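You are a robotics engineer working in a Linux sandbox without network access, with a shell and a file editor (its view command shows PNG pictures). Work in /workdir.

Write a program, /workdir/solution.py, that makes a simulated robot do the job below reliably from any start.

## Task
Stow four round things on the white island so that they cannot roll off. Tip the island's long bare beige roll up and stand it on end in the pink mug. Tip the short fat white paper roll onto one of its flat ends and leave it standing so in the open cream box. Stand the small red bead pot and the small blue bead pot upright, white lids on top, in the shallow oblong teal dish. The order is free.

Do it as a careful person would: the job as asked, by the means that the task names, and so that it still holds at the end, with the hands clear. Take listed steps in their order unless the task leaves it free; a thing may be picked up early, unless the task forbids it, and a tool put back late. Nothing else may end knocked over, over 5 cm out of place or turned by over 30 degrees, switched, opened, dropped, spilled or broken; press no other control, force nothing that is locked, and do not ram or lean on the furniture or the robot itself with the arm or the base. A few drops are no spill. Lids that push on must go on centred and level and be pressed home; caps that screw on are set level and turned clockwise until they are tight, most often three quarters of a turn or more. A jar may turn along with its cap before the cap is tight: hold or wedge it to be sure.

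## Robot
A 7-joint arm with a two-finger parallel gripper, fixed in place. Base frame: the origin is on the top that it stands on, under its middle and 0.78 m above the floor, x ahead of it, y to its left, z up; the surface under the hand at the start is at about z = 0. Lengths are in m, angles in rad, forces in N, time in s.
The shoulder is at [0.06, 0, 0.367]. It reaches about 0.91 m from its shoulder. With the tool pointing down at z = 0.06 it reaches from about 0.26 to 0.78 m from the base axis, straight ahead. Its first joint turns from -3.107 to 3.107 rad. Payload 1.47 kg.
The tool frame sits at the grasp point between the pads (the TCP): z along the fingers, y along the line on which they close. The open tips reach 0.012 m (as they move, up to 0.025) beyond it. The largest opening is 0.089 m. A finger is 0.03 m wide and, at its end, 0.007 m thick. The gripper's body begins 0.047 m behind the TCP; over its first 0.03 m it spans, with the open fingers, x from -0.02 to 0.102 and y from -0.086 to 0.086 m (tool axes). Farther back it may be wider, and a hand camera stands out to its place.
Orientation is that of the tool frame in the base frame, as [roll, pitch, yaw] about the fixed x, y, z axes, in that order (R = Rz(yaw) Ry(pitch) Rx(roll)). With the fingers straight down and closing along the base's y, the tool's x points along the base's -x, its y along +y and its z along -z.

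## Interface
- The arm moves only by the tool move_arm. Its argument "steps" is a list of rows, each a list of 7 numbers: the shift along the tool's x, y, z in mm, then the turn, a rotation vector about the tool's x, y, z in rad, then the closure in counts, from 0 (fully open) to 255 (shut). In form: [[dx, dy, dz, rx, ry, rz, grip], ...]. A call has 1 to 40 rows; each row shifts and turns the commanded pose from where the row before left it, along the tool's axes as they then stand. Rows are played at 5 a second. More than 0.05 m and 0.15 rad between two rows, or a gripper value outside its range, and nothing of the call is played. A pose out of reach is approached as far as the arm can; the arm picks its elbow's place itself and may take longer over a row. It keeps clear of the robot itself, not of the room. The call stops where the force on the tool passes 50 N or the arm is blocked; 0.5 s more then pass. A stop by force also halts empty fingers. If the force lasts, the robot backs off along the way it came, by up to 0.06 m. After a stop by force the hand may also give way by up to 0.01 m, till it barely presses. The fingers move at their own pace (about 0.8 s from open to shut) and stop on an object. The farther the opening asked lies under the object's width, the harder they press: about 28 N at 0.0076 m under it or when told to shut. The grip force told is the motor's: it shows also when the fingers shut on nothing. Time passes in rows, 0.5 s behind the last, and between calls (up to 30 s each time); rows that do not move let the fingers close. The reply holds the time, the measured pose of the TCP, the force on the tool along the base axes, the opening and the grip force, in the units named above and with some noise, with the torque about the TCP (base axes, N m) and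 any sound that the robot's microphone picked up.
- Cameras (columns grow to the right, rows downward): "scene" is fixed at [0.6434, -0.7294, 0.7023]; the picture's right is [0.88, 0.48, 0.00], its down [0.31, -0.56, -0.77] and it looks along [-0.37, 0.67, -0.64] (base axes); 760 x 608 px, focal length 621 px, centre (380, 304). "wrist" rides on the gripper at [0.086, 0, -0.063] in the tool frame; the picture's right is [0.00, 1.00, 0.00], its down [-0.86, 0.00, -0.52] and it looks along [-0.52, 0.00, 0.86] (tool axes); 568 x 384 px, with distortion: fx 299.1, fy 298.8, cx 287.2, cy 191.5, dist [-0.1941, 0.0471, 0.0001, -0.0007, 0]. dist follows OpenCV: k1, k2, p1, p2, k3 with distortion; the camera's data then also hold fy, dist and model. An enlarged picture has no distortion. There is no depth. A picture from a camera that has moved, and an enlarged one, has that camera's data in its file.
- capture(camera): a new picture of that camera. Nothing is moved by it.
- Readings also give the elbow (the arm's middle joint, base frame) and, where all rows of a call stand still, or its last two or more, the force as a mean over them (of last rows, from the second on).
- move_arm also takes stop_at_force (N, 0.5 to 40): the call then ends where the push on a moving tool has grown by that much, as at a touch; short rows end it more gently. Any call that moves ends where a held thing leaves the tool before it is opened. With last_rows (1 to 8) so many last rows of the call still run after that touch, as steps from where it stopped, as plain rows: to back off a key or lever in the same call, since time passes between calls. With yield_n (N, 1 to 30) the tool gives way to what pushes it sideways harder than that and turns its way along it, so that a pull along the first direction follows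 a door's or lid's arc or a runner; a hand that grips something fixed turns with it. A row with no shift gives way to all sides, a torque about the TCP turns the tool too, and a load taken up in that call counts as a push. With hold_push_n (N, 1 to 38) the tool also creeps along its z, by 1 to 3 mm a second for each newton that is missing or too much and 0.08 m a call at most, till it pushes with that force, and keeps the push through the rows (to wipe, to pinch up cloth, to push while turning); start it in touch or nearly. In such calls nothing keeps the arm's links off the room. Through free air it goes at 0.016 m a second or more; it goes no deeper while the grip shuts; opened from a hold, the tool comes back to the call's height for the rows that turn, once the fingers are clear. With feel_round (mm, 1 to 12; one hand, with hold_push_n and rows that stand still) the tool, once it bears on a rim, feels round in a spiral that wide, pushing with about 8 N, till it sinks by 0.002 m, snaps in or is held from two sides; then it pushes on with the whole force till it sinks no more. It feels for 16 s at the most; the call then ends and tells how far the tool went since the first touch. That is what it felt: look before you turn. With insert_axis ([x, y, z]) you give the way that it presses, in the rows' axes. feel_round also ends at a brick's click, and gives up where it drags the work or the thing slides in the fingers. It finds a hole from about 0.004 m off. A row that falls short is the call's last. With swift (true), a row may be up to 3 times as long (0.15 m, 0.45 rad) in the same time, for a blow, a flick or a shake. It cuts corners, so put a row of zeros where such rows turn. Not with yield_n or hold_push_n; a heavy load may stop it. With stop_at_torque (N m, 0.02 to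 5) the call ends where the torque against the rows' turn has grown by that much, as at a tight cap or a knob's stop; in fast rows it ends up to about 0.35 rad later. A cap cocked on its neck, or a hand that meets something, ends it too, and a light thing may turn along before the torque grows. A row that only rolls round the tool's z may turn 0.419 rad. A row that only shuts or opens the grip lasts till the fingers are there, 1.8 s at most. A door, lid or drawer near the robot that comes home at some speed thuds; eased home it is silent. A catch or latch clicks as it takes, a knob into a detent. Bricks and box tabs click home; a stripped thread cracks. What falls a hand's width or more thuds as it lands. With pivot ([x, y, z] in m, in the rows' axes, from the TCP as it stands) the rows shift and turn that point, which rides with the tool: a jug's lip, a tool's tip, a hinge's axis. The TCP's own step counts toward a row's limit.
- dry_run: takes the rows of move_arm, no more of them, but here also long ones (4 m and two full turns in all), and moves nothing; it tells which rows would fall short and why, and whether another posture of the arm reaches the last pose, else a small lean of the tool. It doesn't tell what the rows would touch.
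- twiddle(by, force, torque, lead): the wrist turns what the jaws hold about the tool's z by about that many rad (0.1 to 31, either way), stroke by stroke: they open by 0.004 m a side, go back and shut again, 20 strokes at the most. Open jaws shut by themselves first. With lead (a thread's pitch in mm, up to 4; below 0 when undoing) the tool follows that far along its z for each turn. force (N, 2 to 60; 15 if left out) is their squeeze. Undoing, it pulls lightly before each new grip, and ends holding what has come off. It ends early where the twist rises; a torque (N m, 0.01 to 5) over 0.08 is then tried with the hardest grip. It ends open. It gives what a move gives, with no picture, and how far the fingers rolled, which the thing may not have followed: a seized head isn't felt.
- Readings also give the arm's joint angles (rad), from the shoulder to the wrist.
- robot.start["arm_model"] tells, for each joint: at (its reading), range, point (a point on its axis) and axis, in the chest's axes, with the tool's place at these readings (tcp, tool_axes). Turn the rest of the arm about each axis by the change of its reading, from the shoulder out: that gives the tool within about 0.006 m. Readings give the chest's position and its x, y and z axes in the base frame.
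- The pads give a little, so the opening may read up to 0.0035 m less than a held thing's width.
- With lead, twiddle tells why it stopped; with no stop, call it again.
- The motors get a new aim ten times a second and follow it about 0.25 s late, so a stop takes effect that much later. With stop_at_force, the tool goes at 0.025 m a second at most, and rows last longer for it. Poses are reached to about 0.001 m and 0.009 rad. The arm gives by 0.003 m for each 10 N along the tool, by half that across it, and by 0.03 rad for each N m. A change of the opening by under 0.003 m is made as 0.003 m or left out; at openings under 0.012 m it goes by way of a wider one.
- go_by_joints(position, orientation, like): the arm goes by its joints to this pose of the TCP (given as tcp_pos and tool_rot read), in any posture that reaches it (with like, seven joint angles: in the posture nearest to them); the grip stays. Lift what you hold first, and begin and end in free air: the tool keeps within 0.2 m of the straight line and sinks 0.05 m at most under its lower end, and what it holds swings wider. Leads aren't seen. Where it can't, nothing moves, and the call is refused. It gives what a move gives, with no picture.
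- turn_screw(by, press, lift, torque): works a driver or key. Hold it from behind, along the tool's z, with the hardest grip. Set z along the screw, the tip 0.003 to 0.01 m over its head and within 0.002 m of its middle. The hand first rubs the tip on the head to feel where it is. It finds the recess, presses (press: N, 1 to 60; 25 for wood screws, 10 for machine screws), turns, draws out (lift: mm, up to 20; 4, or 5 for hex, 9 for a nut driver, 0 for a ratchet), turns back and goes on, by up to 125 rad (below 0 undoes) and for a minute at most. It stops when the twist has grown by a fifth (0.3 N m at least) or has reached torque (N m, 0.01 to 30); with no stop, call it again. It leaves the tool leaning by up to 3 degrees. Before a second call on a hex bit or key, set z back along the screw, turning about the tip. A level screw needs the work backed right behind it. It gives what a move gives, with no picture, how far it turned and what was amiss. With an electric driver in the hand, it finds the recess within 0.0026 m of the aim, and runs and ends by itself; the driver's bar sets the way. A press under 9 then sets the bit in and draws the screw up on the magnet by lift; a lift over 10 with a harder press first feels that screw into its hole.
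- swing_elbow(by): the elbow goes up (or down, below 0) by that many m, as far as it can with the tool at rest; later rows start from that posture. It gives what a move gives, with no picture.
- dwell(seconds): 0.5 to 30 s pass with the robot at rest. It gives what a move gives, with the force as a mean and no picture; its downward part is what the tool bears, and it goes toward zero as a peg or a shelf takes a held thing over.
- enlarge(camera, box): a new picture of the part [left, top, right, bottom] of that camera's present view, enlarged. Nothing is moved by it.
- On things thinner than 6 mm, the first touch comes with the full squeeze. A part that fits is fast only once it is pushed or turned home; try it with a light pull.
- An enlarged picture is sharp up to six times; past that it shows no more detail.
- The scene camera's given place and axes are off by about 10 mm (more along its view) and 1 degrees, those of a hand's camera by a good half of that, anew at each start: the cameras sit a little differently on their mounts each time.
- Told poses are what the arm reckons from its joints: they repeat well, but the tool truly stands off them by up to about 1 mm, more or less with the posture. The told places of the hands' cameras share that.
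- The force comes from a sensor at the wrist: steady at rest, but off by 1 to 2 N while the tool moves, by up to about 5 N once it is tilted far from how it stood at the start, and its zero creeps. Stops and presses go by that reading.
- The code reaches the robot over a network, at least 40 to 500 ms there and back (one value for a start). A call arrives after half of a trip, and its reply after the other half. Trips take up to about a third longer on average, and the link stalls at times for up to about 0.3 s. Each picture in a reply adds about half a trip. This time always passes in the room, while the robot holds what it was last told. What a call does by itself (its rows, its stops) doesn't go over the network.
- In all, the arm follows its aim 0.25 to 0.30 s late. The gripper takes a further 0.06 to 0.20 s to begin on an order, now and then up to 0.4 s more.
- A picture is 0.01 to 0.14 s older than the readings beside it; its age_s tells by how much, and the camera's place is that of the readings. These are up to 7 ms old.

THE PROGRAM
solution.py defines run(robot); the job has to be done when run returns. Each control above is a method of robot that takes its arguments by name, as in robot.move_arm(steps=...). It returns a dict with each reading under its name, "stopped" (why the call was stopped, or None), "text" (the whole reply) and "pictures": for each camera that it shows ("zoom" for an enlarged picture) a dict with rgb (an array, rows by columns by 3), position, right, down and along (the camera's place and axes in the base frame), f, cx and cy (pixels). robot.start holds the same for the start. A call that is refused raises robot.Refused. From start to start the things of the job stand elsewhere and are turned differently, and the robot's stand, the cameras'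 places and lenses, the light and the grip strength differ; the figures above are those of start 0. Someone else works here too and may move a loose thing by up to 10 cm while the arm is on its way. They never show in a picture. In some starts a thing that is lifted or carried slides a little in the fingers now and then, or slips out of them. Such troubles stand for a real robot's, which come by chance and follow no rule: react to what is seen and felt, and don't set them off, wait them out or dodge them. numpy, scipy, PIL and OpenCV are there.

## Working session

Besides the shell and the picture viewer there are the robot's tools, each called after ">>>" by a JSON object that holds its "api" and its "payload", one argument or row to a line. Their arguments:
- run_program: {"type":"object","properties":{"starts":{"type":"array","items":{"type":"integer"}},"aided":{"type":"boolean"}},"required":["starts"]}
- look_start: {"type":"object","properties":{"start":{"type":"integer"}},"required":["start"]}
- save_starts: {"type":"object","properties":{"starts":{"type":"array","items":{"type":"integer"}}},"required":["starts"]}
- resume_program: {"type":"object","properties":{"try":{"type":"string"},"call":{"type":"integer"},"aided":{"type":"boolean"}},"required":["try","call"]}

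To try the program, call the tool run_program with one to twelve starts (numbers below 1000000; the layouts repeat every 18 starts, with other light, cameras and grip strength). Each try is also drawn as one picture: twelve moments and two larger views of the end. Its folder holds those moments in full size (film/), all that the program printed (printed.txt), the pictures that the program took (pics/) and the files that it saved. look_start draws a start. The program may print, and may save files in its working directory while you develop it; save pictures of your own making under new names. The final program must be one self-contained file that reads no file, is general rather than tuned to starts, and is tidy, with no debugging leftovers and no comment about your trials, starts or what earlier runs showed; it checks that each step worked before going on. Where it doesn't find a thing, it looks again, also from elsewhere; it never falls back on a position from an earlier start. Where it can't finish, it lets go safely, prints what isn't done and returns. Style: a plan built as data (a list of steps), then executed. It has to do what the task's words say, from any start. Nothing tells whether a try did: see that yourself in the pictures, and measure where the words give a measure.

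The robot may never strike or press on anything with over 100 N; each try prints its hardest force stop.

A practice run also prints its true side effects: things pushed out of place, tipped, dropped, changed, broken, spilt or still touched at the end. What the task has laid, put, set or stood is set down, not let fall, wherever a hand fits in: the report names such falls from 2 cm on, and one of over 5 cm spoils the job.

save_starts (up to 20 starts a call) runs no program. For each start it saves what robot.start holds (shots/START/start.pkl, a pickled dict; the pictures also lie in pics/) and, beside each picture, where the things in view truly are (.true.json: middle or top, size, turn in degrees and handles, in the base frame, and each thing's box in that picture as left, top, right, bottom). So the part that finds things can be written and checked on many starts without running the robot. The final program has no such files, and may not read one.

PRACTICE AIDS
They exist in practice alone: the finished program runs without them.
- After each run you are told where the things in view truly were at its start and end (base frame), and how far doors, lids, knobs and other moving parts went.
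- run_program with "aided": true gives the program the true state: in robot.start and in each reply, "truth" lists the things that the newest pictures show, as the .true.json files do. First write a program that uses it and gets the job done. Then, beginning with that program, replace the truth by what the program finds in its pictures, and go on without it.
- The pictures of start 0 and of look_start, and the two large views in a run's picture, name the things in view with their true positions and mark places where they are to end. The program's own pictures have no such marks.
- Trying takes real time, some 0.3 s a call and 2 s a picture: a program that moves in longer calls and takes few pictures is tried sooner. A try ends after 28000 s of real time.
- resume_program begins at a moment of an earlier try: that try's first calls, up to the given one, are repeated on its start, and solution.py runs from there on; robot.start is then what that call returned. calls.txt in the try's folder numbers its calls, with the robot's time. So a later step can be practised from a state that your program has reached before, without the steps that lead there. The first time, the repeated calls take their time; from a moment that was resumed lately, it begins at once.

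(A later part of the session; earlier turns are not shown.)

```bash
cd /workdir; ls; cat src/p1_base.py
```

```text
dev
pics
runs
shots
solution.py
src
start0
tools_sheet.py
"""Stows four round things: the long roll in the mug, the paper roll in the box, two bead pots in the dish.

The things are found by fitting their shapes to the pictures of both cameras, which also calibrates the
cameras. Whatever else stands on the island is carved out of the same pictures as a height map. Each step
of PLAN is then planned against that model, carried out, and checked in new pictures.
Lengths are in m and angles in rad; a pose is a 4 x 4 matrix in the base frame.
"""
from dataclasses import dataclass, replace
from functools import cached_property

import cv2
import numpy as np
from scipy import ndimage
from scipy.spatial import Delaunay
from scipy.spatial.transform import Rotation

# ---------------------------------------------------------------------------------------------- the job

PLAN = [
    {"thing": "red pot", "into": "dish"},
    {"thing": "blue pot", "into": "dish"},
    {"thing": "paper roll", "into": "box"},
    {"thing": "long roll", "into": "mug"},
]


@dataclass(frozen=True)
class Prism:
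    """A rounded rectangle, drawn out along its own z from low to high."""
    half_x: float
    half_y: float
    corner: float
    low: float
    high: float
    shift_x: float = 0.0

    def distance(self, points):
        x = np.abs(points[..., 0] - self.shift_x) - self.half_x + self.corner
        y = np.abs(points[..., 1]) - self.half_y + self.corner
        side = np.hypot(np.maximum(x, 0), np.maximum(y, 0)) + np.minimum(np.maximum(x, y), 0) - self.corner
        end = np.maximum(self.low - points[..., 2], points[..., 2] - self.high)
        return np.hypot(np.maximum(side, 0), np.maximum(end, 0)) + np.minimum(np.maximum(side, end), 0)


def cylinder(radius, low, high):
    return Prism(radius, radius, radius, low, high)


@dataclass(frozen=True)
class Kind:
    """A thing's shape about its own middle, with z along the axis that is upright when it is stowed."""
    body: Prism
    colour: str
    hollow: Prism = None
    handle: Prism = None
    coloured: Prism = None
    has_top: bool = False

    @property
    def reach(self):
        return float(np.linalg.norm([self.body.half_x, self.body.half_y, self.body.high]))

    def distance(self, points):
        d = self.body.distance(points)
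        if self.handle:
            d = np.minimum(d, self.handle.distance(points))
        return np.maximum(d, -self.hollow.distance(points)) if self.hollow else d


def bead_pot(colour):
    return Kind(cylinder(0.018, -0.032, 0.032), colour, coloured=cylinder(0.017, -0.032, 0.021), has_top=True)


KINDS = {
    "dish": Kind(Prism(0.085, 0.065, 0.012, -0.0125, 0.0125), "teal", Prism(0.080, 0.060, 0.008, -0.0085, 1)),
    "mug": Kind(cylinder(0.039, -0.0475, 0.0475), "pink", cylinder(0.035, -0.0405, 1),
                handle=Prism(0.022, 0.008, 0.004, -0.028, 0.038, 0.056)),
    "box": Kind(Prism(0.055, 0.055, 0.003, -0.0225, 0.0225), "cream", Prism(0.052, 0.052, 0.001, -0.0195, 1)),
    "red pot": bead_pot("red"),
    "blue pot": bead_pot("blue"),
    "long roll": Kind(cylinder(0.021, -0.135, 0.135), "beige"),
    "paper roll": Kind(cylinder(0.033, -0.040, 0.040), "white"),
}


class Trouble(Exception):
    """A part of a step did not work."""


# ---------------------------------------------------------------------------------------------- geometry

EAST, NORTH, UP = np.eye(3)


def dot(a, b):
    return np.einsum("...i,...i->...", a, b)


def norm(v):
    return np.sqrt(dot(v, v))


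def unit(v):
    return v / np.maximum(norm(v), 1e-12)[..., None]


def turned(v, axis, angle):
    """Turns v about an axis that is square to it."""
    angle = np.asarray(angle)[..., None]
    return np.cos(angle) * v + np.sin(angle) * np.cross(axis, v)


def angle_about(axis, a, b):
    return np.arctan2(dot(np.cross(a, b), axis), dot(a, b))


def wrapped(angle):
    return (angle + np.pi) % (2 * np.pi) - np.pi


def pose_of(origin, x, z):
    """The pose(s) with this origin and z axis, and an x axis as near to x as can be."""
    origin, x, z = np.broadcast_arrays(np.asarray(origin, float), x, z)
    z = unit(z)
    y = unit(np.cross(z, x))
    pose = np.zeros(origin.shape[:-1] + (4, 4))
    pose[..., :3, :] = np.stack([np.cross(y, z), y, z, origin], axis=-1)
    pose[..., 3, 3] = 1
    return pose


def shifted(pose, by):
    by = np.asarray(by, float)
    out = np.broadcast_to(pose, np.broadcast_shapes(pose.shape[:-2], by.shape[:-1]) + (4, 4)).copy()
    out[..., :3, 3] += by
    return out


def carried(pose, points):
    """Points given in a pose's axes, in the axes that the pose is given in."""
    return points @ np.swapaxes(pose[..., :3, :3], -1, -2) + pose[..., None, :3, 3]


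def turn_between(a, b):
    """The rotation vector, in the base axes, that takes pose a's axes to pose b's."""
    return Rotation.from_matrix(b[..., :3, :3] @ np.swapaxes(a[..., :3, :3], -1, -2)).as_rotvec()


def grid_of(*ranges):
    """All combinations of the given values, as one flat array for each range."""
    return [g.ravel() for g in np.meshgrid(*ranges, indexing="ij")]
```

```bash
cd /workdir; cat src/p2_arm.py
```

```text
# ---------------------------------------------------------------------------------------------- the robot's body

OPEN_GAP = 0.0888
PAD_HALF_WIDTH, PAD_LENGTH = 0.015, 0.039

# Capsules round the links: link, two end points and a radius. A link's axes are its own joint's axis, the
# next joint's axis and their cross product; its origin is the next joint's point.
LINK_CAPSULES = [
    (0, (-0.22, 0, 0), (0, 0, 0), 0.052),
    (0, (0, 0, 0), (0, 0.06, 0), 0.055),
    (1, (0.075, -0.293, 0), (0.075, -0.21, 0), 0.055),
    (1, (0.075, -0.21, 0), (0, -0.16, 0), 0.052),
    (1, (0, -0.16, 0), (0, -0.08, 0), 0.050),
    (2, (-0.08, 0, 0.052), (0, 0.02, 0), 0.055),
    (2, (0, 0.02, 0), (0, -0.065, 0), 0.052),
    (3, (-0.07, -0.343, 0.078), (-0.07, -0.25, 0), 0.048),
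    (3, (-0.07, -0.25, 0), (0, -0.245, 0), 0.048),
    (4, (-0.245, 0, 0), (-0.145, 0, 0), 0.046),
    (4, (-0.145, 0, 0), (-0.07, -0.048, 0), 0.038),
    (4, (-0.07, -0.048, 0), (0, -0.045, 0), 0.038),
    (4, (0, -0.045, 0), (0, 0.03, 0), 0.044),
    (5, (0.015, -0.097, 0.076), (0, -0.1, 0), 0.046),
    (5, (0.01, -0.075, 0.06), (0, -0.05, 0.02), 0.035),
    (5, (0, -0.1, 0), (0, -0.02, 0), 0.042),
]

# The robot's stand: plate, foot and pole, each with the place of its middle.
STAND = [
    (Prism(0.142, 0.172, 0.002, 0.066, 0.102), (0, 0.04, 0)),
    (cylinder(0.125, 0, 0.07), (0, 0, 0)),
    (cylinder(0.047, 0.1, 0.125), (-0.1, 0.17, 0)),
    (cylinder(0.030, 0.1, 2.0), (-0.1, 0.17, 0)),
]


def balls_at(radius, xs, ys, zs):
    x, y, z = grid_of(xs, ys, zs)
    return np.column_stack([x, y, z, np.full(len(x), radius)])


def balls_along(radius, a, b, spacing):
    count = int(np.ceil(norm(np.subtract(a, b)) / spacing)) + 1
    return np.column_stack([np.linspace(a, b, count), np.full(count, radius)])


# Balls (x, y, z, radius) that fill the gripper's body, the block on its back and the camera on its stalk.
PALM = np.vstack([
    balls_at(0.012, [-0.009, 0.019], np.linspace(-0.04, 0.04, 5), [-0.058]),
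    balls_at(0.029, [0.004], [-0.025, 0, 0.025], [-0.08]),
    balls_at(0.036, [0.002], [-0.018, 0.018], [-0.11]),
    balls_at(0.041, [0], [-0.012, 0.012], [-0.14, -0.165]),
    balls_at(0.014, [-0.045], [-0.007, 0.007], [-0.09, -0.11]),
    balls_at(0.021, [0.0925], [0], [-0.082]),
    balls_along(0.008, (0.07, 0, -0.097), (0.045, 0, -0.114), 0.016),
])


def tip_reach(gap):
    """How far the finger tips stand beyond the TCP at this opening."""
    return np.sqrt(0.055 ** 2 - (gap / 2 - 0.009) ** 2) - 0.0301


def finger_balls(gap):
    inner, tip = gap / 2, tip_reach(gap)
    pivot = np.array([0, inner + 0.0115, tip - 0.045])
    knuckle = np.array([0, np.interp(gap, [0, 0.042, OPEN_GAP], [0.047, 0.065, 0.080]),
                        np.interp(gap, [0, 0.042, OPEN_GAP], [-0.044, -0.049, -0.068])])
    one = np.vstack([
        balls_at(0.0035, [-0.0125, 0, 0.0125], [inner + 0.0035], tip - np.linspace(0.003, 0.0355, 4)),
        balls_at(0.005, [-0.004, 0.004], [inner + 0.009], tip - np.array([0.013, 0.024, 0.035])),
        balls_at(0.008, [-0.007, 0.007], [pivot[1]], [pivot[2]]),
        np.column_stack([np.linspace(pivot, knuckle, 4)[1:], np.full(3, 0.008)]),
        balls_at(0.009, [0], [(knuckle[1] + 0.045) / 2], [(knuckle[2] - 0.085) / 2]),
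    ])
    return np.vstack([one, one * [1, -1, 1, 1]])


def hand_balls(gap):
    return np.vstack([finger_balls(gap), PALM])


def thing_balls(kind):
    """Balls that fill a round thing, in its own axes."""
    radius, half = kind.body.corner, kind.body.high
    around = np.linspace(0, 2 * np.pi, 12, endpoint=False)
    ring = (radius - 0.004) * np.column_stack([np.cos(around), np.sin(around)])
    rims = [np.column_stack([ring, np.full((12, 2), [end * (half - 0.004), 0.004])]) for end in (-1, 1)]
    return np.vstack([balls_along(radius, (0, 0, radius - half), (0, 0, half - radius), 0.016)] + rims)


def moved_balls(pose, balls):
    centres = carried(pose, balls[:, :3])
    return np.concatenate([centres, np.broadcast_to(balls[:, 3:], centres.shape[:-1] + (1,))], axis=-1)


class Arm:
    """The arm's kinematics. Neighbouring joint axes are square to each other, so each joint's angle is the
    angle between the axis before it and the axis after it."""

    def __init__(self, start):
        model, chest = start["arm_model"], np.array(start["chest axes"])
        points = np.vstack([model["point"], model["tcp"]]) @ chest + start["chest position"]
        axes = unit(np.vstack([EAST, np.vstack([model["axis"], model["tool_axes"][0]]) @ chest]))
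        self.low, self.high = np.array(model["range"]).T
        self.zero = np.array(model["at"]) - angle_about(axes[1:-1], axes[:-2], axes[2:])
        self.shoulder = points[0]
        frames = np.stack([axes[1:-1], axes[2:], np.cross(axes[1:-1], axes[2:])], axis=1)
        self.offsets = np.einsum("kij,kj->ki", frames, np.diff(points, axis=0))
        upper = self.offsets[1, 1] + self.offsets[2, 0] - 1j * self.offsets[2, 2]
        fore = self.offsets[3, 1] + self.offsets[4, 0] + 1j * self.offsets[3, 2]
        self.lengths, self.slants = np.abs([upper, fore]), np.angle([upper, fore])
        self.stretched = self.zero[3] + self.slants[0] - self.slants[1]
        chains = [(link, balls_along(r, a, b, r)) for link, a, b, r in LINK_CAPSULES]
        self.balls = np.vstack([balls for _, balls in chains])
        self.link = np.concatenate([np.full(len(balls), link) for link, balls in chains])

    def frames(self, q):
        """The origins (.., 7, 3) and axes (.., 7, 3, 3) of the links."""
        q = np.asarray(q, float)
        before, own = (np.broadcast_to(v, q.shape[:-1] + (3,)) for v in (EAST, UP))
        point, origins, frames = self.shoulder, [], []
        for k in range(7):
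            before, own = own, turned(before, own, q[..., k] - self.zero[k])
            frames.append(np.stack([before, own, np.cross(before, own)], axis=-2))
            point = point + self.offsets[k] @ frames[-1]
            origins.append(point)
        return np.stack(origins, axis=-2), np.stack(frames, axis=-3)

    def body(self, q):
        """The tool's pose and the balls round the links."""
        origins, frames = self.frames(q)
        centres = origins[..., self.link, :] + np.einsum("bi,...bij->...bj", self.balls[:, :3],
                                                         frames[..., self.link, :, :])
        radii = np.broadcast_to(self.balls[:, 3:], centres.shape[:-1] + (1,))
        tool = pose_of(origins[..., 6, :], frames[..., 6, 1, :], frames[..., 6, 0, :])
        return tool, np.concatenate([centres, radii], axis=-1)

    def leeway(self, q):
        """How far a posture is from the joints' ends and from the stretched elbow."""
        return np.minimum(np.minimum(q - self.low, self.high - q).min(axis=-1), q[..., 3] - self.stretched - 0.1)

    def may_reach(self, poses):
        way = poses[..., :3, 3] - self.shoulder
        along = dot(way, poses[..., :3, 2])
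        across = np.sqrt(np.maximum(dot(way, way) - along ** 2, 0))
        wrist = np.hypot(along - self.offsets[5, 1] - self.offsets[6, 0], across - abs(self.offsets[5, 2]))
        return wrist < self.lengths.sum() - 0.004

    def postures(self, poses, now):
        """Postures (n, m, 7) that reach each of n poses, with how awkward each is (inf where there is none)."""
        tool_x, a6, tcp = (poses[:, None, :3, k] for k in (0, 2, 3))
        a5 = turned(tool_x, a6, np.tile(np.linspace(-np.pi, np.pi, 60, endpoint=False), 2))
        side = np.repeat([1, -1], 60)
        wrist = tcp - (self.offsets[5, 1] + self.offsets[6, 0]) * a6 - self.offsets[5, 2] * np.cross(a5, a6)
        span, line = norm(wrist - self.shoulder), unit(wrist - self.shoulder)
        upper, fore = self.lengths
        with np.errstate(invalid="ignore", divide="ignore"):
            rise = np.arccos((span ** 2 + upper ** 2 - fore ** 2) / (2 * span * upper)) + self.slants[0]
            fall = np.arccos((span ** 2 + fore ** 2 - upper ** 2) / (2 * span * fore)) - self.slants[1]
            square = a5 - dot(a5, line)[..., None] * line
            swivel = side * np.arccos(-dot(a5, line) / (np.tan(fall) * norm(square)))
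        a3 = np.cross(line, turned(unit(square), line, swivel))
        a2, a4 = turned(line, a3, -rise), turned(line, a3, fall)
        a1 = unit(np.cross(UP, a2))
        families = []
        for a1 in (a1, -a1):
            axes = np.stack(np.broadcast_arrays(EAST, UP, a1, a2, a3, a4, a5, a6, tool_x), axis=-2)
            families.append(wrapped(self.zero + angle_about(axes[..., 1:-1, :], axes[..., :-2, :], axes[..., 2:, :])))
        q = np.concatenate(families, axis=1)
        leeway = self.leeway(q)
        sag = np.tile(np.maximum(0.7 + dot(turned(line, a3, np.pi / 2), UP), 0), 2)
        awkward = (1.5 * sag + 0.12 * norm(q - now) + 2 * np.maximum(0.4 - leeway, 0)
                   + 0.5 * np.maximum(np.abs(q[..., 2]) - 1.4, 0) + 0.3 * np.maximum(np.abs(q[..., 4]) - 1.8, 0))
        return q, np.where(leeway > 0.1, awkward, np.inf)

    def follow(self, q, start, end):
        """The postures (n, steps, 7) that the arm takes on straight ways from postures q at poses start to
        poses end, and whether it gets there with leeway."""
        count = max(2, int(np.ceil(norm(end[..., :3, 3] - start[..., :3, 3]).max() / 0.015)))
        track, good = [q], np.ones(len(q), bool)
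        for part in np.linspace(0, 1, count + 1)[1:]:
            aim = shifted(end, (1 - part) * (start[..., :3, 3] - end[..., :3, 3]))
            for _ in range(3):
                origins, frames = self.frames(q)
                tool = pose_of(origins[:, 6], frames[:, 6, 1], frames[:, 6, 0])
                error = np.hstack([aim[..., :3, 3] - origins[:, 6], turn_between(tool, aim)])
                points = np.concatenate([np.broadcast_to(self.shoulder, (len(q), 1, 3)), origins[:, :6]], axis=1)
                rates = np.concatenate([np.cross(frames[:, :, 0], origins[:, 6:] - points), frames[:, :, 0]], axis=2)
                gram = np.swapaxes(rates, 1, 2) @ rates + 1e-5 * np.eye(6)
                q = q + np.clip((rates @ np.linalg.solve(gram, error[..., None]))[..., 0], -0.3, 0.3)
            good &= (norm(error) < 0.002) & (self.leeway(q) > 0.07) & (np.abs(q - track[-1]).max(axis=1) < 0.3)
            track.append(q)
        return np.stack(track, axis=1), good

    def own_room(self, links, hand):
        """How far the arm's outer parts (balls of the links and of the hand) keep from its inner ones."""
        def apart(a, b):
            squares = (dot(a[..., :3], a[..., :3])[..., None] + dot(b[..., :3], b[..., :3])[..., None, :]
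                       - 2 * a[..., :3] @ np.swapaxes(b[..., :3], -1, -2))
            return (np.sqrt(np.maximum(squares, 0)) - a[..., 3, None] - b[..., None, :, 3]).min(axis=(-1, -2))

        inner = links[..., self.link <= 1, :]
        at_wrist = (self.link >= 4) & (self.balls[:, 0] > -0.1)
        wrist, forearm = links[..., at_wrist, :], links[..., (self.link >= 2) & ~at_wrist, :]
        return np.minimum.reduce([apart(wrist, inner), apart(hand, inner), apart(hand, forearm) + 0.015])


# ---------------------------------------------------------------------------------------------- free space

CELL = 0.01
MAP_LOW, MAP_SHAPE = np.array([-0.7, -1.1, 0.0]), (195, 220, 46)
UNSEEN_HEIGHT = 0.26


class Space:
    """What the robot must keep clear of: the island's top, its own stand, the known things and the clutter."""

    def __init__(self, arm):
        self.arm = arm
        self.things = {}
        self.set_clutter(np.full(MAP_SHAPE[:2], UNSEEN_HEIGHT))

    def set_clutter(self, heights):
        self.heights = heights
        filled = (np.arange(MAP_SHAPE[2]) * CELL <= heights[..., None]) & (heights[..., None] > 0)
        self.clutter = CELL * (ndimage.distance_transform_edt(~filled) - ndimage.distance_transform_edt(filled) - 0.5)

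    def clutter_distance(self, points):
        cells = (points - MAP_LOW) / CELL
        above = np.maximum(points[..., 2] - (MAP_SHAPE[2] - 1) * CELL, 0)
        return ndimage.map_coordinates(self.clutter, np.moveaxis(cells, -1, 0), order=1, mode="nearest") + above

    def room(self, balls, ignore=(), top=True, stand=True):
        """For each ball, how far it keeps from everything."""
        centres = balls[..., :3]
        d = self.clutter_distance(centres)
        if top:
            d = np.minimum(d, centres[..., 2])
        if stand:
            near = np.hypot(centres[..., 0], centres[..., 1] - 0.04) < 0.38
            d[near] = np.minimum.reduce([d[near]] + [p.distance(centres[near] - at) for p, at in STAND])
        for name, pose in self.things.items():
            if name not in ignore:
                near = norm(centres - pose[:3, 3]) < KINDS[name].reach + 0.13
                d[near] = np.minimum(d[near], KINDS[name].distance((centres[near] - pose[:3, 3]) @ pose[:3, :3]))
        return d - balls[..., 3]

    def arm_room(self, q, hand):
        """How far the links keep from everything, and the robot from itself; also the hand's balls at q."""
        tool, links = self.arm.body(q)
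        hand = moved_balls(tool, hand)
        outer = self.room(links[..., self.arm.link >= 1, :]).min(axis=-1)
        return np.minimum(outer, self.arm.own_room(links, hand)), hand

    def route(self, start, goal, hand, rng):
        """Postures between which the arm can go straight in its joints from start to goal, or None."""
        def rooms(corners, count):
            part = np.linspace(0, 1, count, endpoint=False)[:, None]
            q = corners[:, :-1, None] + part * np.diff(corners, axis=1)[:, :, None]
            q = np.concatenate([q.reshape(len(corners), -1, 7), corners[:, -1:]], axis=1)
            links, balls = self.arm_room(q, hand)
            strides = norm(np.diff(balls[..., :3], axis=1)).max(axis=-1)
            return np.minimum(links, self.room(balls).min(axis=-1)), strides

        def shortfall(corners, count, wanted):
            room, strides = rooms(corners, count)
            gone = np.concatenate([np.zeros((len(corners), 1)), np.cumsum(strides, axis=1)], axis=1)
            needed = np.minimum(wanted, np.minimum(room[:, :1] + 0.1 * gone, room[:, -1:] + 0.1 * (gone[:, -1:] - gone)))
            return np.maximum(needed - room - 0.002, 0), gone[:, -1]

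        best = np.linspace(start, goal, 4)
        if not shortfall(best[None], 20, 0.035)[0].any():
            return best[[0, -1]]
        spread = 0.3 + 0.15 * np.abs(goal - start)
        for attempt in range(16):
            corners = np.repeat(best[None], 60, axis=0)
            jitter = rng.normal(size=(59, 2, 7)) + rng.normal(size=(59, 1, 7))
            corners[1:, 1:3] += jitter * spread * rng.uniform(0.05, 1, (59, 1, 1)) ** 2
            corners[:, 1:3] = np.clip(corners[:, 1:3], self.arm.low + 0.15, self.arm.high - 0.15)
            corners[:, 1:3, 3] = np.maximum(corners[:, 1:3, 3], self.arm.stretched + 0.2)
            short, length = shortfall(corners, 9, 0.045)
            cost = length + 0.1 * norm(np.diff(corners, axis=1)).sum(axis=1) + 40 * short.max(axis=1) + 3 * short.sum(axis=1)
            best = corners[np.argmin(cost)]
            if attempt >= 2 and not shortfall(best[None], 30, 0.03 if attempt < 8 else 0.018)[0].any():
                return best
        return None


# ---------------------------------------------------------------------------------------------- moving

class Driver:
    """Sends moves to the robot and keeps its latest readings."""

    def __init__(self, robot, space):
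        self.robot, self.space, self.arm = robot, space, space.arm
        self.reading = robot.start
        self.closure = 0
        self.rng = np.random.default_rng(0)

    @property
    def pose(self):
        x, _, z = Rotation.from_euler("xyz", self.reading["tool_rot"]).as_matrix().T
        return pose_of(self.reading["tcp_pos"], x, z)

    @property
    def joints(self):
        return np.array(self.reading["joint angles"])

    @property
    def gap(self):
        return self.reading["finger_gap"]

    def grip(self, gap):
        self.closure = int(np.clip(round(255 * (1 - gap / 0.0905)) - 2, 0, 255)) if gap > 0 else 255
        self.reading = self.robot.move_arm(steps=[[0, 0, 0, 0, 0, 0, self.closure]])

    def slide(self, goal, stride=0.02, **options):
        """Goes straight to a pose. Tells why the move was stopped, if it was."""
        start = self.pose
        way = start[:3, :3].T @ (goal[:3, 3] - start[:3, 3])
        turn = start[:3, :3].T @ turn_between(start, goal)
        count = int(np.clip(np.ceil(max(norm(way) / stride, norm(turn) / 0.08)), 1, 40))
        shifts = Rotation.from_rotvec(-np.arange(count)[:, None] * turn / count).apply(way * 1000 / count)
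        steps = [[*shift.tolist(), *(turn / count).tolist(), self.closure] for shift in shifts]
        self.reading = self.robot.move_arm(steps=steps, **options)
        return self.reading["stopped"]

    def hop(self, goal):
        """Goes by the joints towards a posture, no farther than keeps the tool near a straight line."""
        start = self.joints
        for part in (1, 0.75, 0.5, 0.35, 0.25, 0.15):
            track = np.linspace(start, start + part * (goal - start), 9)
            tools = self.arm.body(track)[0]
            places = tools[:, :3, 3]
            bow = norm(places - np.linspace(places[0], places[-1], 9)).max()
            sink = places[[0, -1], 2].min() - places[:, 2].min()
            if np.abs(track[-1] - start).max() < 1.5 and bow < 0.06 and sink < 0.02:
                break
        orientation = Rotation.from_matrix(tools[-1, :3, :3]).as_euler("xyz")
        self.reading = self.robot.go_by_joints(position=places[-1].tolist(), orientation=orientation.tolist(),
                                               like=track[-1].tolist())
        return part == 1, np.abs(self.joints - track[-1]).max() < 0.2

    def travel(self, goal, hand):
        """Goes to a posture along a clear route, for a hand (and load) that fills the given balls."""
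        for _ in range(3):
            corners = self.space.route(self.joints, goal, hand, self.rng)
            if corners is None:
                raise Trouble("there is no clear way")
            corners, on_route = list(corners[1:]), True
            while corners and on_route:
                try:
                    arrived, on_route = self.hop(corners[0])
                except self.robot.Refused:
                    arrived = on_route = False
                else:
                    if self.reading["stopped"]:
                        raise Trouble(self.reading["stopped"])
                if arrived and on_route:
                    corners.pop(0)
            if not corners:
                return
        raise Trouble("the arm does not take the planned way")
```

```bash
cd /workdir; cat dev/collect.py; cat dev/mock.py; ls dev runs
```

```text
import pickle
def run(robot):
    s=robot.start; arm=Arm(s); space=Space(arm); d=Driver(robot,space); rng=np.random.default_rng(int(1e4*s['pictures']['scene']['age_s']))
    w=s['pictures']['wrist']; mount=np.linalg.inv(d.pose)@pose_of(w['position'],w['right'],w['along'])
    seen={}
    for t in s['truth']:
        if t['name'] in('bracelet roll','mug','till roll','sealed bead pot','sorting dish','small gift box'): seen[(t['name'],tuple(t['centre']))]=t
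    lids=[t['centre'][:2] for t in s['truth'] if t['name']=='small gift box lid']
    P=np.array([k[1] for k in seen if list(k[1][:2]) not in lids])
    out=[('scene',s['pictures']['scene'],s['joint angles'],s['truth']),('wrist',w,s['joint angles'],s['truth'])]
    def cap(c):
        r=robot.capture(camera=c); out.append((c,r['pictures'][c],d.reading['joint angles'],r['truth']))
    hand=hand_balls(OPEN_GAP)
    try:
        if d.pose[2,3]<0.36: d.slide(shifted(d.pose,[0,0,0.36-d.pose[2,3]]))
        dirs=[[unit(s['pictures']['scene']['position']-p)] for p in P]
        for k in range(8):
            n=600
            aim=P[rng.integers(len(P),size=n)]+rng.normal(size=(n,3))*[.08,.08,0]
            az=rng.uniform(-np.pi,np.pi,n); tilt=rng.uniform(0.1,0.75,n)
            back=turned(UP,turned(EAST,UP,az),tilt)
            cam=pose_of(aim+back*rng.uniform(0.42,0.6,(n,1)),turned(EAST,UP,rng.uniform(-np.pi,np.pi,n)),-back)
            tool=cam@np.linalg.inv(mount)
            ok=arm.may_reach(tool)&(space.room(moved_balls(tool,hand)).min(-1)>0.07)&(tool[:,2,2]<-0.5)
            cam,tool=cam[ok],tool[ok]
            loc=carried(np.linalg.inv(cam),P); x=loc[...,0]/loc[...,2]; y=loc[...,1]/loc[...,2]
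            vis=(loc[...,2]>0)&(np.abs(x)<0.85)&(y>-0.55)&((y<0.15)|((np.abs(x)<0.3)&(y<0.5)))
            D=unit(cam[:,None,:3,3]-P)
            nov=np.stack([np.arccos((D[:,i]@np.array(dirs[i]).T).max(1).clip(-1,1)).clip(0,0.7)/len(dirs[i]) for i in range(len(P))],1)
            gain=(vis*nov*np.minimum(1,0.55/loc[...,2])).sum(1)
            q,c=arm.postures(tool,d.joints); j=c.argmin(1); q=q[np.arange(len(j)),j]; c=c.min(1)
            score=gain/gain.max()-0.5*c
            for i in np.argsort(-score)[:10]:
                if space.arm_room(q[i][None],hand)[0][0]<0.04: continue
                try: d.travel(q[i],hand)
                except Trouble as e: print('trouble',e); continue
                for m in np.flatnonzero(vis[i]): dirs[m].append(D[i,m])
                cap('wrist')
                if k in(2,7): cap('scene')
                break
        print([len(x) for x in dirs],d.reading['clock'])
    finally: pickle.dump((s,out),open('out.pkl','wb'))
import pickle,json,time,sys
def mock(i,G):
    np=G['np']; Rotation=G['Rotation']
    s=pickle.load(open(f'shots/{i}/start.pkl','rb'))
    s['truth']=json.load(open(f'shots/{i}/pics/000_scene.true.json'))['things']
    arm=G['Arm'](s)
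    class R:
        class Refused(Exception): pass
        start=s; q=np.array(s['joint angles']); n=0
        def rd(r):
            T=arm.body(r.q)[0]; r.n+=1
            return {'tcp_pos':T[:3,3].tolist(),'tool_rot':Rotation.from_matrix(T[:3,:3]).as_euler('xyz').tolist(),'joint angles':r.q.tolist(),'stopped':None,'clock':r.n,'finger_gap':0.0888}
        def go_by_joints(r,position,orientation,like): r.q=np.array(like); return r.rd()
        def move_arm(r,steps,**k):
            T0=arm.body(r.q)[0]; T=T0.copy()
            for st in steps:
                T[:3,3]+=T[:3,:3]@np.array(st[:3])/1000; T[:3,:3]=T[:3,:3]@Rotation.from_rotvec(st[3:6]).as_matrix()
            r.q=arm.follow(r.q[None],T0[None],T[None])[0][0,-1]; return r.rd()
        def capture(r,camera): return {'pictures':s['pictures'],'truth':s['truth']}
    return R()
if __name__=='__main__':
    G={}; exec(open('solution.py').read(),G)
    for i in map(int,sys.argv[1:]):
        t=time.time(); G['run'](mock(i,G)); print(i,round(time.time()-t,1))
dev:
__pycache__
collect.py
kin.py
mock.py
simple.py
t1.py
v1.py
v2.py
v3.py
v4.py
v5.py
v6.py

runs:
002_start12
003_start12
004_start0
005_start15
006_start0
006_start8
007_start0
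007_start1
007_start10
007_start11
007_start2
007_start3
007_start4
007_start5
007_start6
007_start7
007_start8
007_start9
008_start30
008_start31
008_start32
008_start33
008_start34
008_start35
```

View /workdir/start0/pics/000_scene.png

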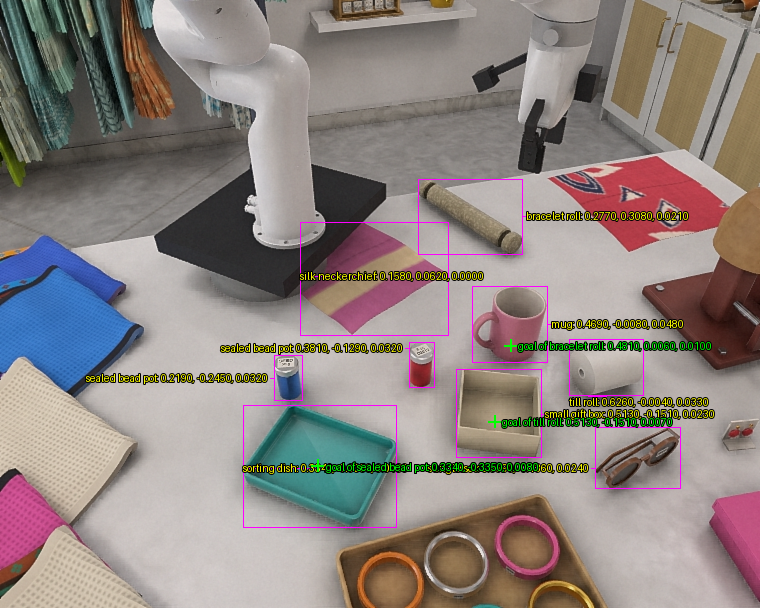

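```bash
cd /workdir; python3 -c "
import pickle
s,out=pickle.load(open('runs/007_start0/out.pkl','rb'))
print(s.keys())
for c,p,q,t in out[:3]:
    print(c,{k:(v if k!='rgb' else v.shape) for k,v in p.items()})
for t in out[0][3]: print(t)
"; cat tools_sheet.py
```

```text
dict_keys(['stopped', 'text', 'clock', 'tcp_pos', 'tool_rot', 'contact_force', 'moment', 'finger_gap', 'grasp_force', 'joint angles', 'elbow', 'chest position', 'chest axes', 'truth', 'pictures', 'arm_model'])
scene {'position': array([ 0.6434, -0.7294,  0.7023]), 'right': array([0.8781, 0.4786, 0.    ]), 'down': array([ 0.3074, -0.5641, -0.7663]), 'along': array([-0.3667,  0.6729, -0.6424]), 'f': 621.4, 'cx': 380.0, 'cy': 304.0, 'age_s': 0.051, 'rgb': (608, 760, 3)}
wrist {'position': array([0.3684, 0.0846, 0.3722]), 'right': array([ 9.e-04,  1.e+00, -8.e-04]), 'down': array([ 8.552e-01, -3.000e-04,  5.182e-01]), 'along': array([ 0.5182, -0.0012, -0.8552]), 'f': 299.1, 'cx': 287.2, 'cy': 191.5, 'fy': 298.8, 'dist': array([-1.941e-01,  4.710e-02,  1.000e-04, -7.000e-04,  0.000e+00]), 'model': 'radial', 'age_s': 0.026, 'rgb': (384, 568, 3)}
wrist {'position': array([ 0.4325, -0.1067,  0.4688]), 'right': array([ 0.9882,  0.1415, -0.0591]), 'down': array([ 0.1465, -0.9849,  0.0918]), 'along': array([-0.0453, -0.0994, -0.994 ]), 'f': 299.1, 'cx': 287.2, 'cy': 191.5, 'fy': 298.8, 'dist': array([-1.941e-01,  4.710e-02,  1.000e-04, -7.000e-04,  0.000e+00]), 'model': 'radial', 'age_s': 0.032, 'rgb': (384, 568, 3)}
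{'name': 'bracelet roll', 'centre': [0.277, 0.308, 0.021], 'size': [0.27, 0.042, 0.042], 'yaw': 155.0, 'tilt': 0, 'foot_top_z': [0.0, 0.042]}
{'name': 'mug', 'centre': [0.469, -0.008, 0.048], 'size': [0.116, 0.078, 0.095], 'yaw': -132.0, 'tilt': 0, 'foot_top_z': [0.0, 0.095], 'handles': [[0.433, -0.047, 0.056]]}
{'name': 'till roll', 'centre': [0.626, -0.004, 0.033], 'size': [0.08, 0.066, 0.066], 'yaw': -134.0, 'tilt': 0, 'foot_top_z': [0.0, 0.066]}
{'name': 'small gift box', 'centre': [0.513, -0.151, 0.023], 'size': [0.11, 0.11, 0.045], 'yaw': -71.0, 'tilt': 0, 'foot_top_z': [0.0, 0.045]}
{'name': 'sealed bead pot', 'centre': [0.381, -0.129, 0.032], 'size': [0.036, 0.036, 0.064], 'yaw': -123.0, 'tilt': 0, 'foot_top_z': [0.0, 0.064]}
{'name': 'sorting dish', 'centre': [0.334, -0.335, 0.013], 'size': [0.17, 0.13, 0.025], 'yaw': 4.0, 'tilt': 0, 'foot_top_z': [0.0, 0.025]}
{'name': 'sealed bead pot', 'centre': [0.219, -0.245, 0.032], 'size': [0.036, 0.036, 0.064], 'yaw': 34.0, 'tilt': 0, 'foot_top_z': [0.0, 0.064]}
{'name': 'silk neckerchief', 'centre': [0.158, 0.062, 0.0], 'corners': [[0.083, 0.211, 0.001], [0.009, -0.016, 0.001], [0.238, -0.093, 0.001], [0.313, 0.134, 0.001]], 'top_z': 0.002, 'own_corners': [[0.238, -0.093, 0.001], [0.313, 0.134, 0.001], [0.083, 0.211, 0.001], [0.009, -0.016, 0.001]], 'lies_open': 1.0}
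{'name': 'sunglasses', 'centre': [0.699, -0.136, 0.024], 'size': [0.128, 0.03, 0.048], 'yaw': 57.0, 'tilt': 0, 'foot_top_z': [0.0, 0.048]}
import pickle, numpy as np, cv2, json
for g in range(3):
    ims=[]
    for i in range(g*6,g*6+6):
        s=pickle.load(open(f'shots/{i}/start.pkl','rb'))
        im=s['pictures']['scene']['rgb'].copy()
        im=cv2.resize(im,(760,608))
        cv2.putText(im,str(i),(10,40),0,1.2,(255,0,0),3)
        ims.append(im)
    sh=np.vstack([np.hstack(ims[:3]),np.hstack(ims[3:])])
    cv2.imwrite(f'pics/sheet{g}.png',sh[...,::-1])
for i in range(18):
    s=pickle.load(open(f'shots/{i}/start.pkl','rb'))
    p=s['pictures']['scene']
    print(i,s['tcp_pos'],s['tool_rot'],s['finger_gap'],p['position'],p['along'],p['f'],p['rgb'].shape, s['pictures']['wrist']['rgb'].shape, s['pictures']['wrist']['f'], s['pictures']['wrist']['dist'])
    t=json.load(open(f'shots/{i}/pics/000_scene.true.json'))
    for th in t['things']:
        print('    ',th['name'],th['centre'],th.get('size'),th.get('yaw'),th.get('tilt'),th.get('foot_top_z'), 'r=%.2f'%np.hypot(*th['centre'][:2]))
```

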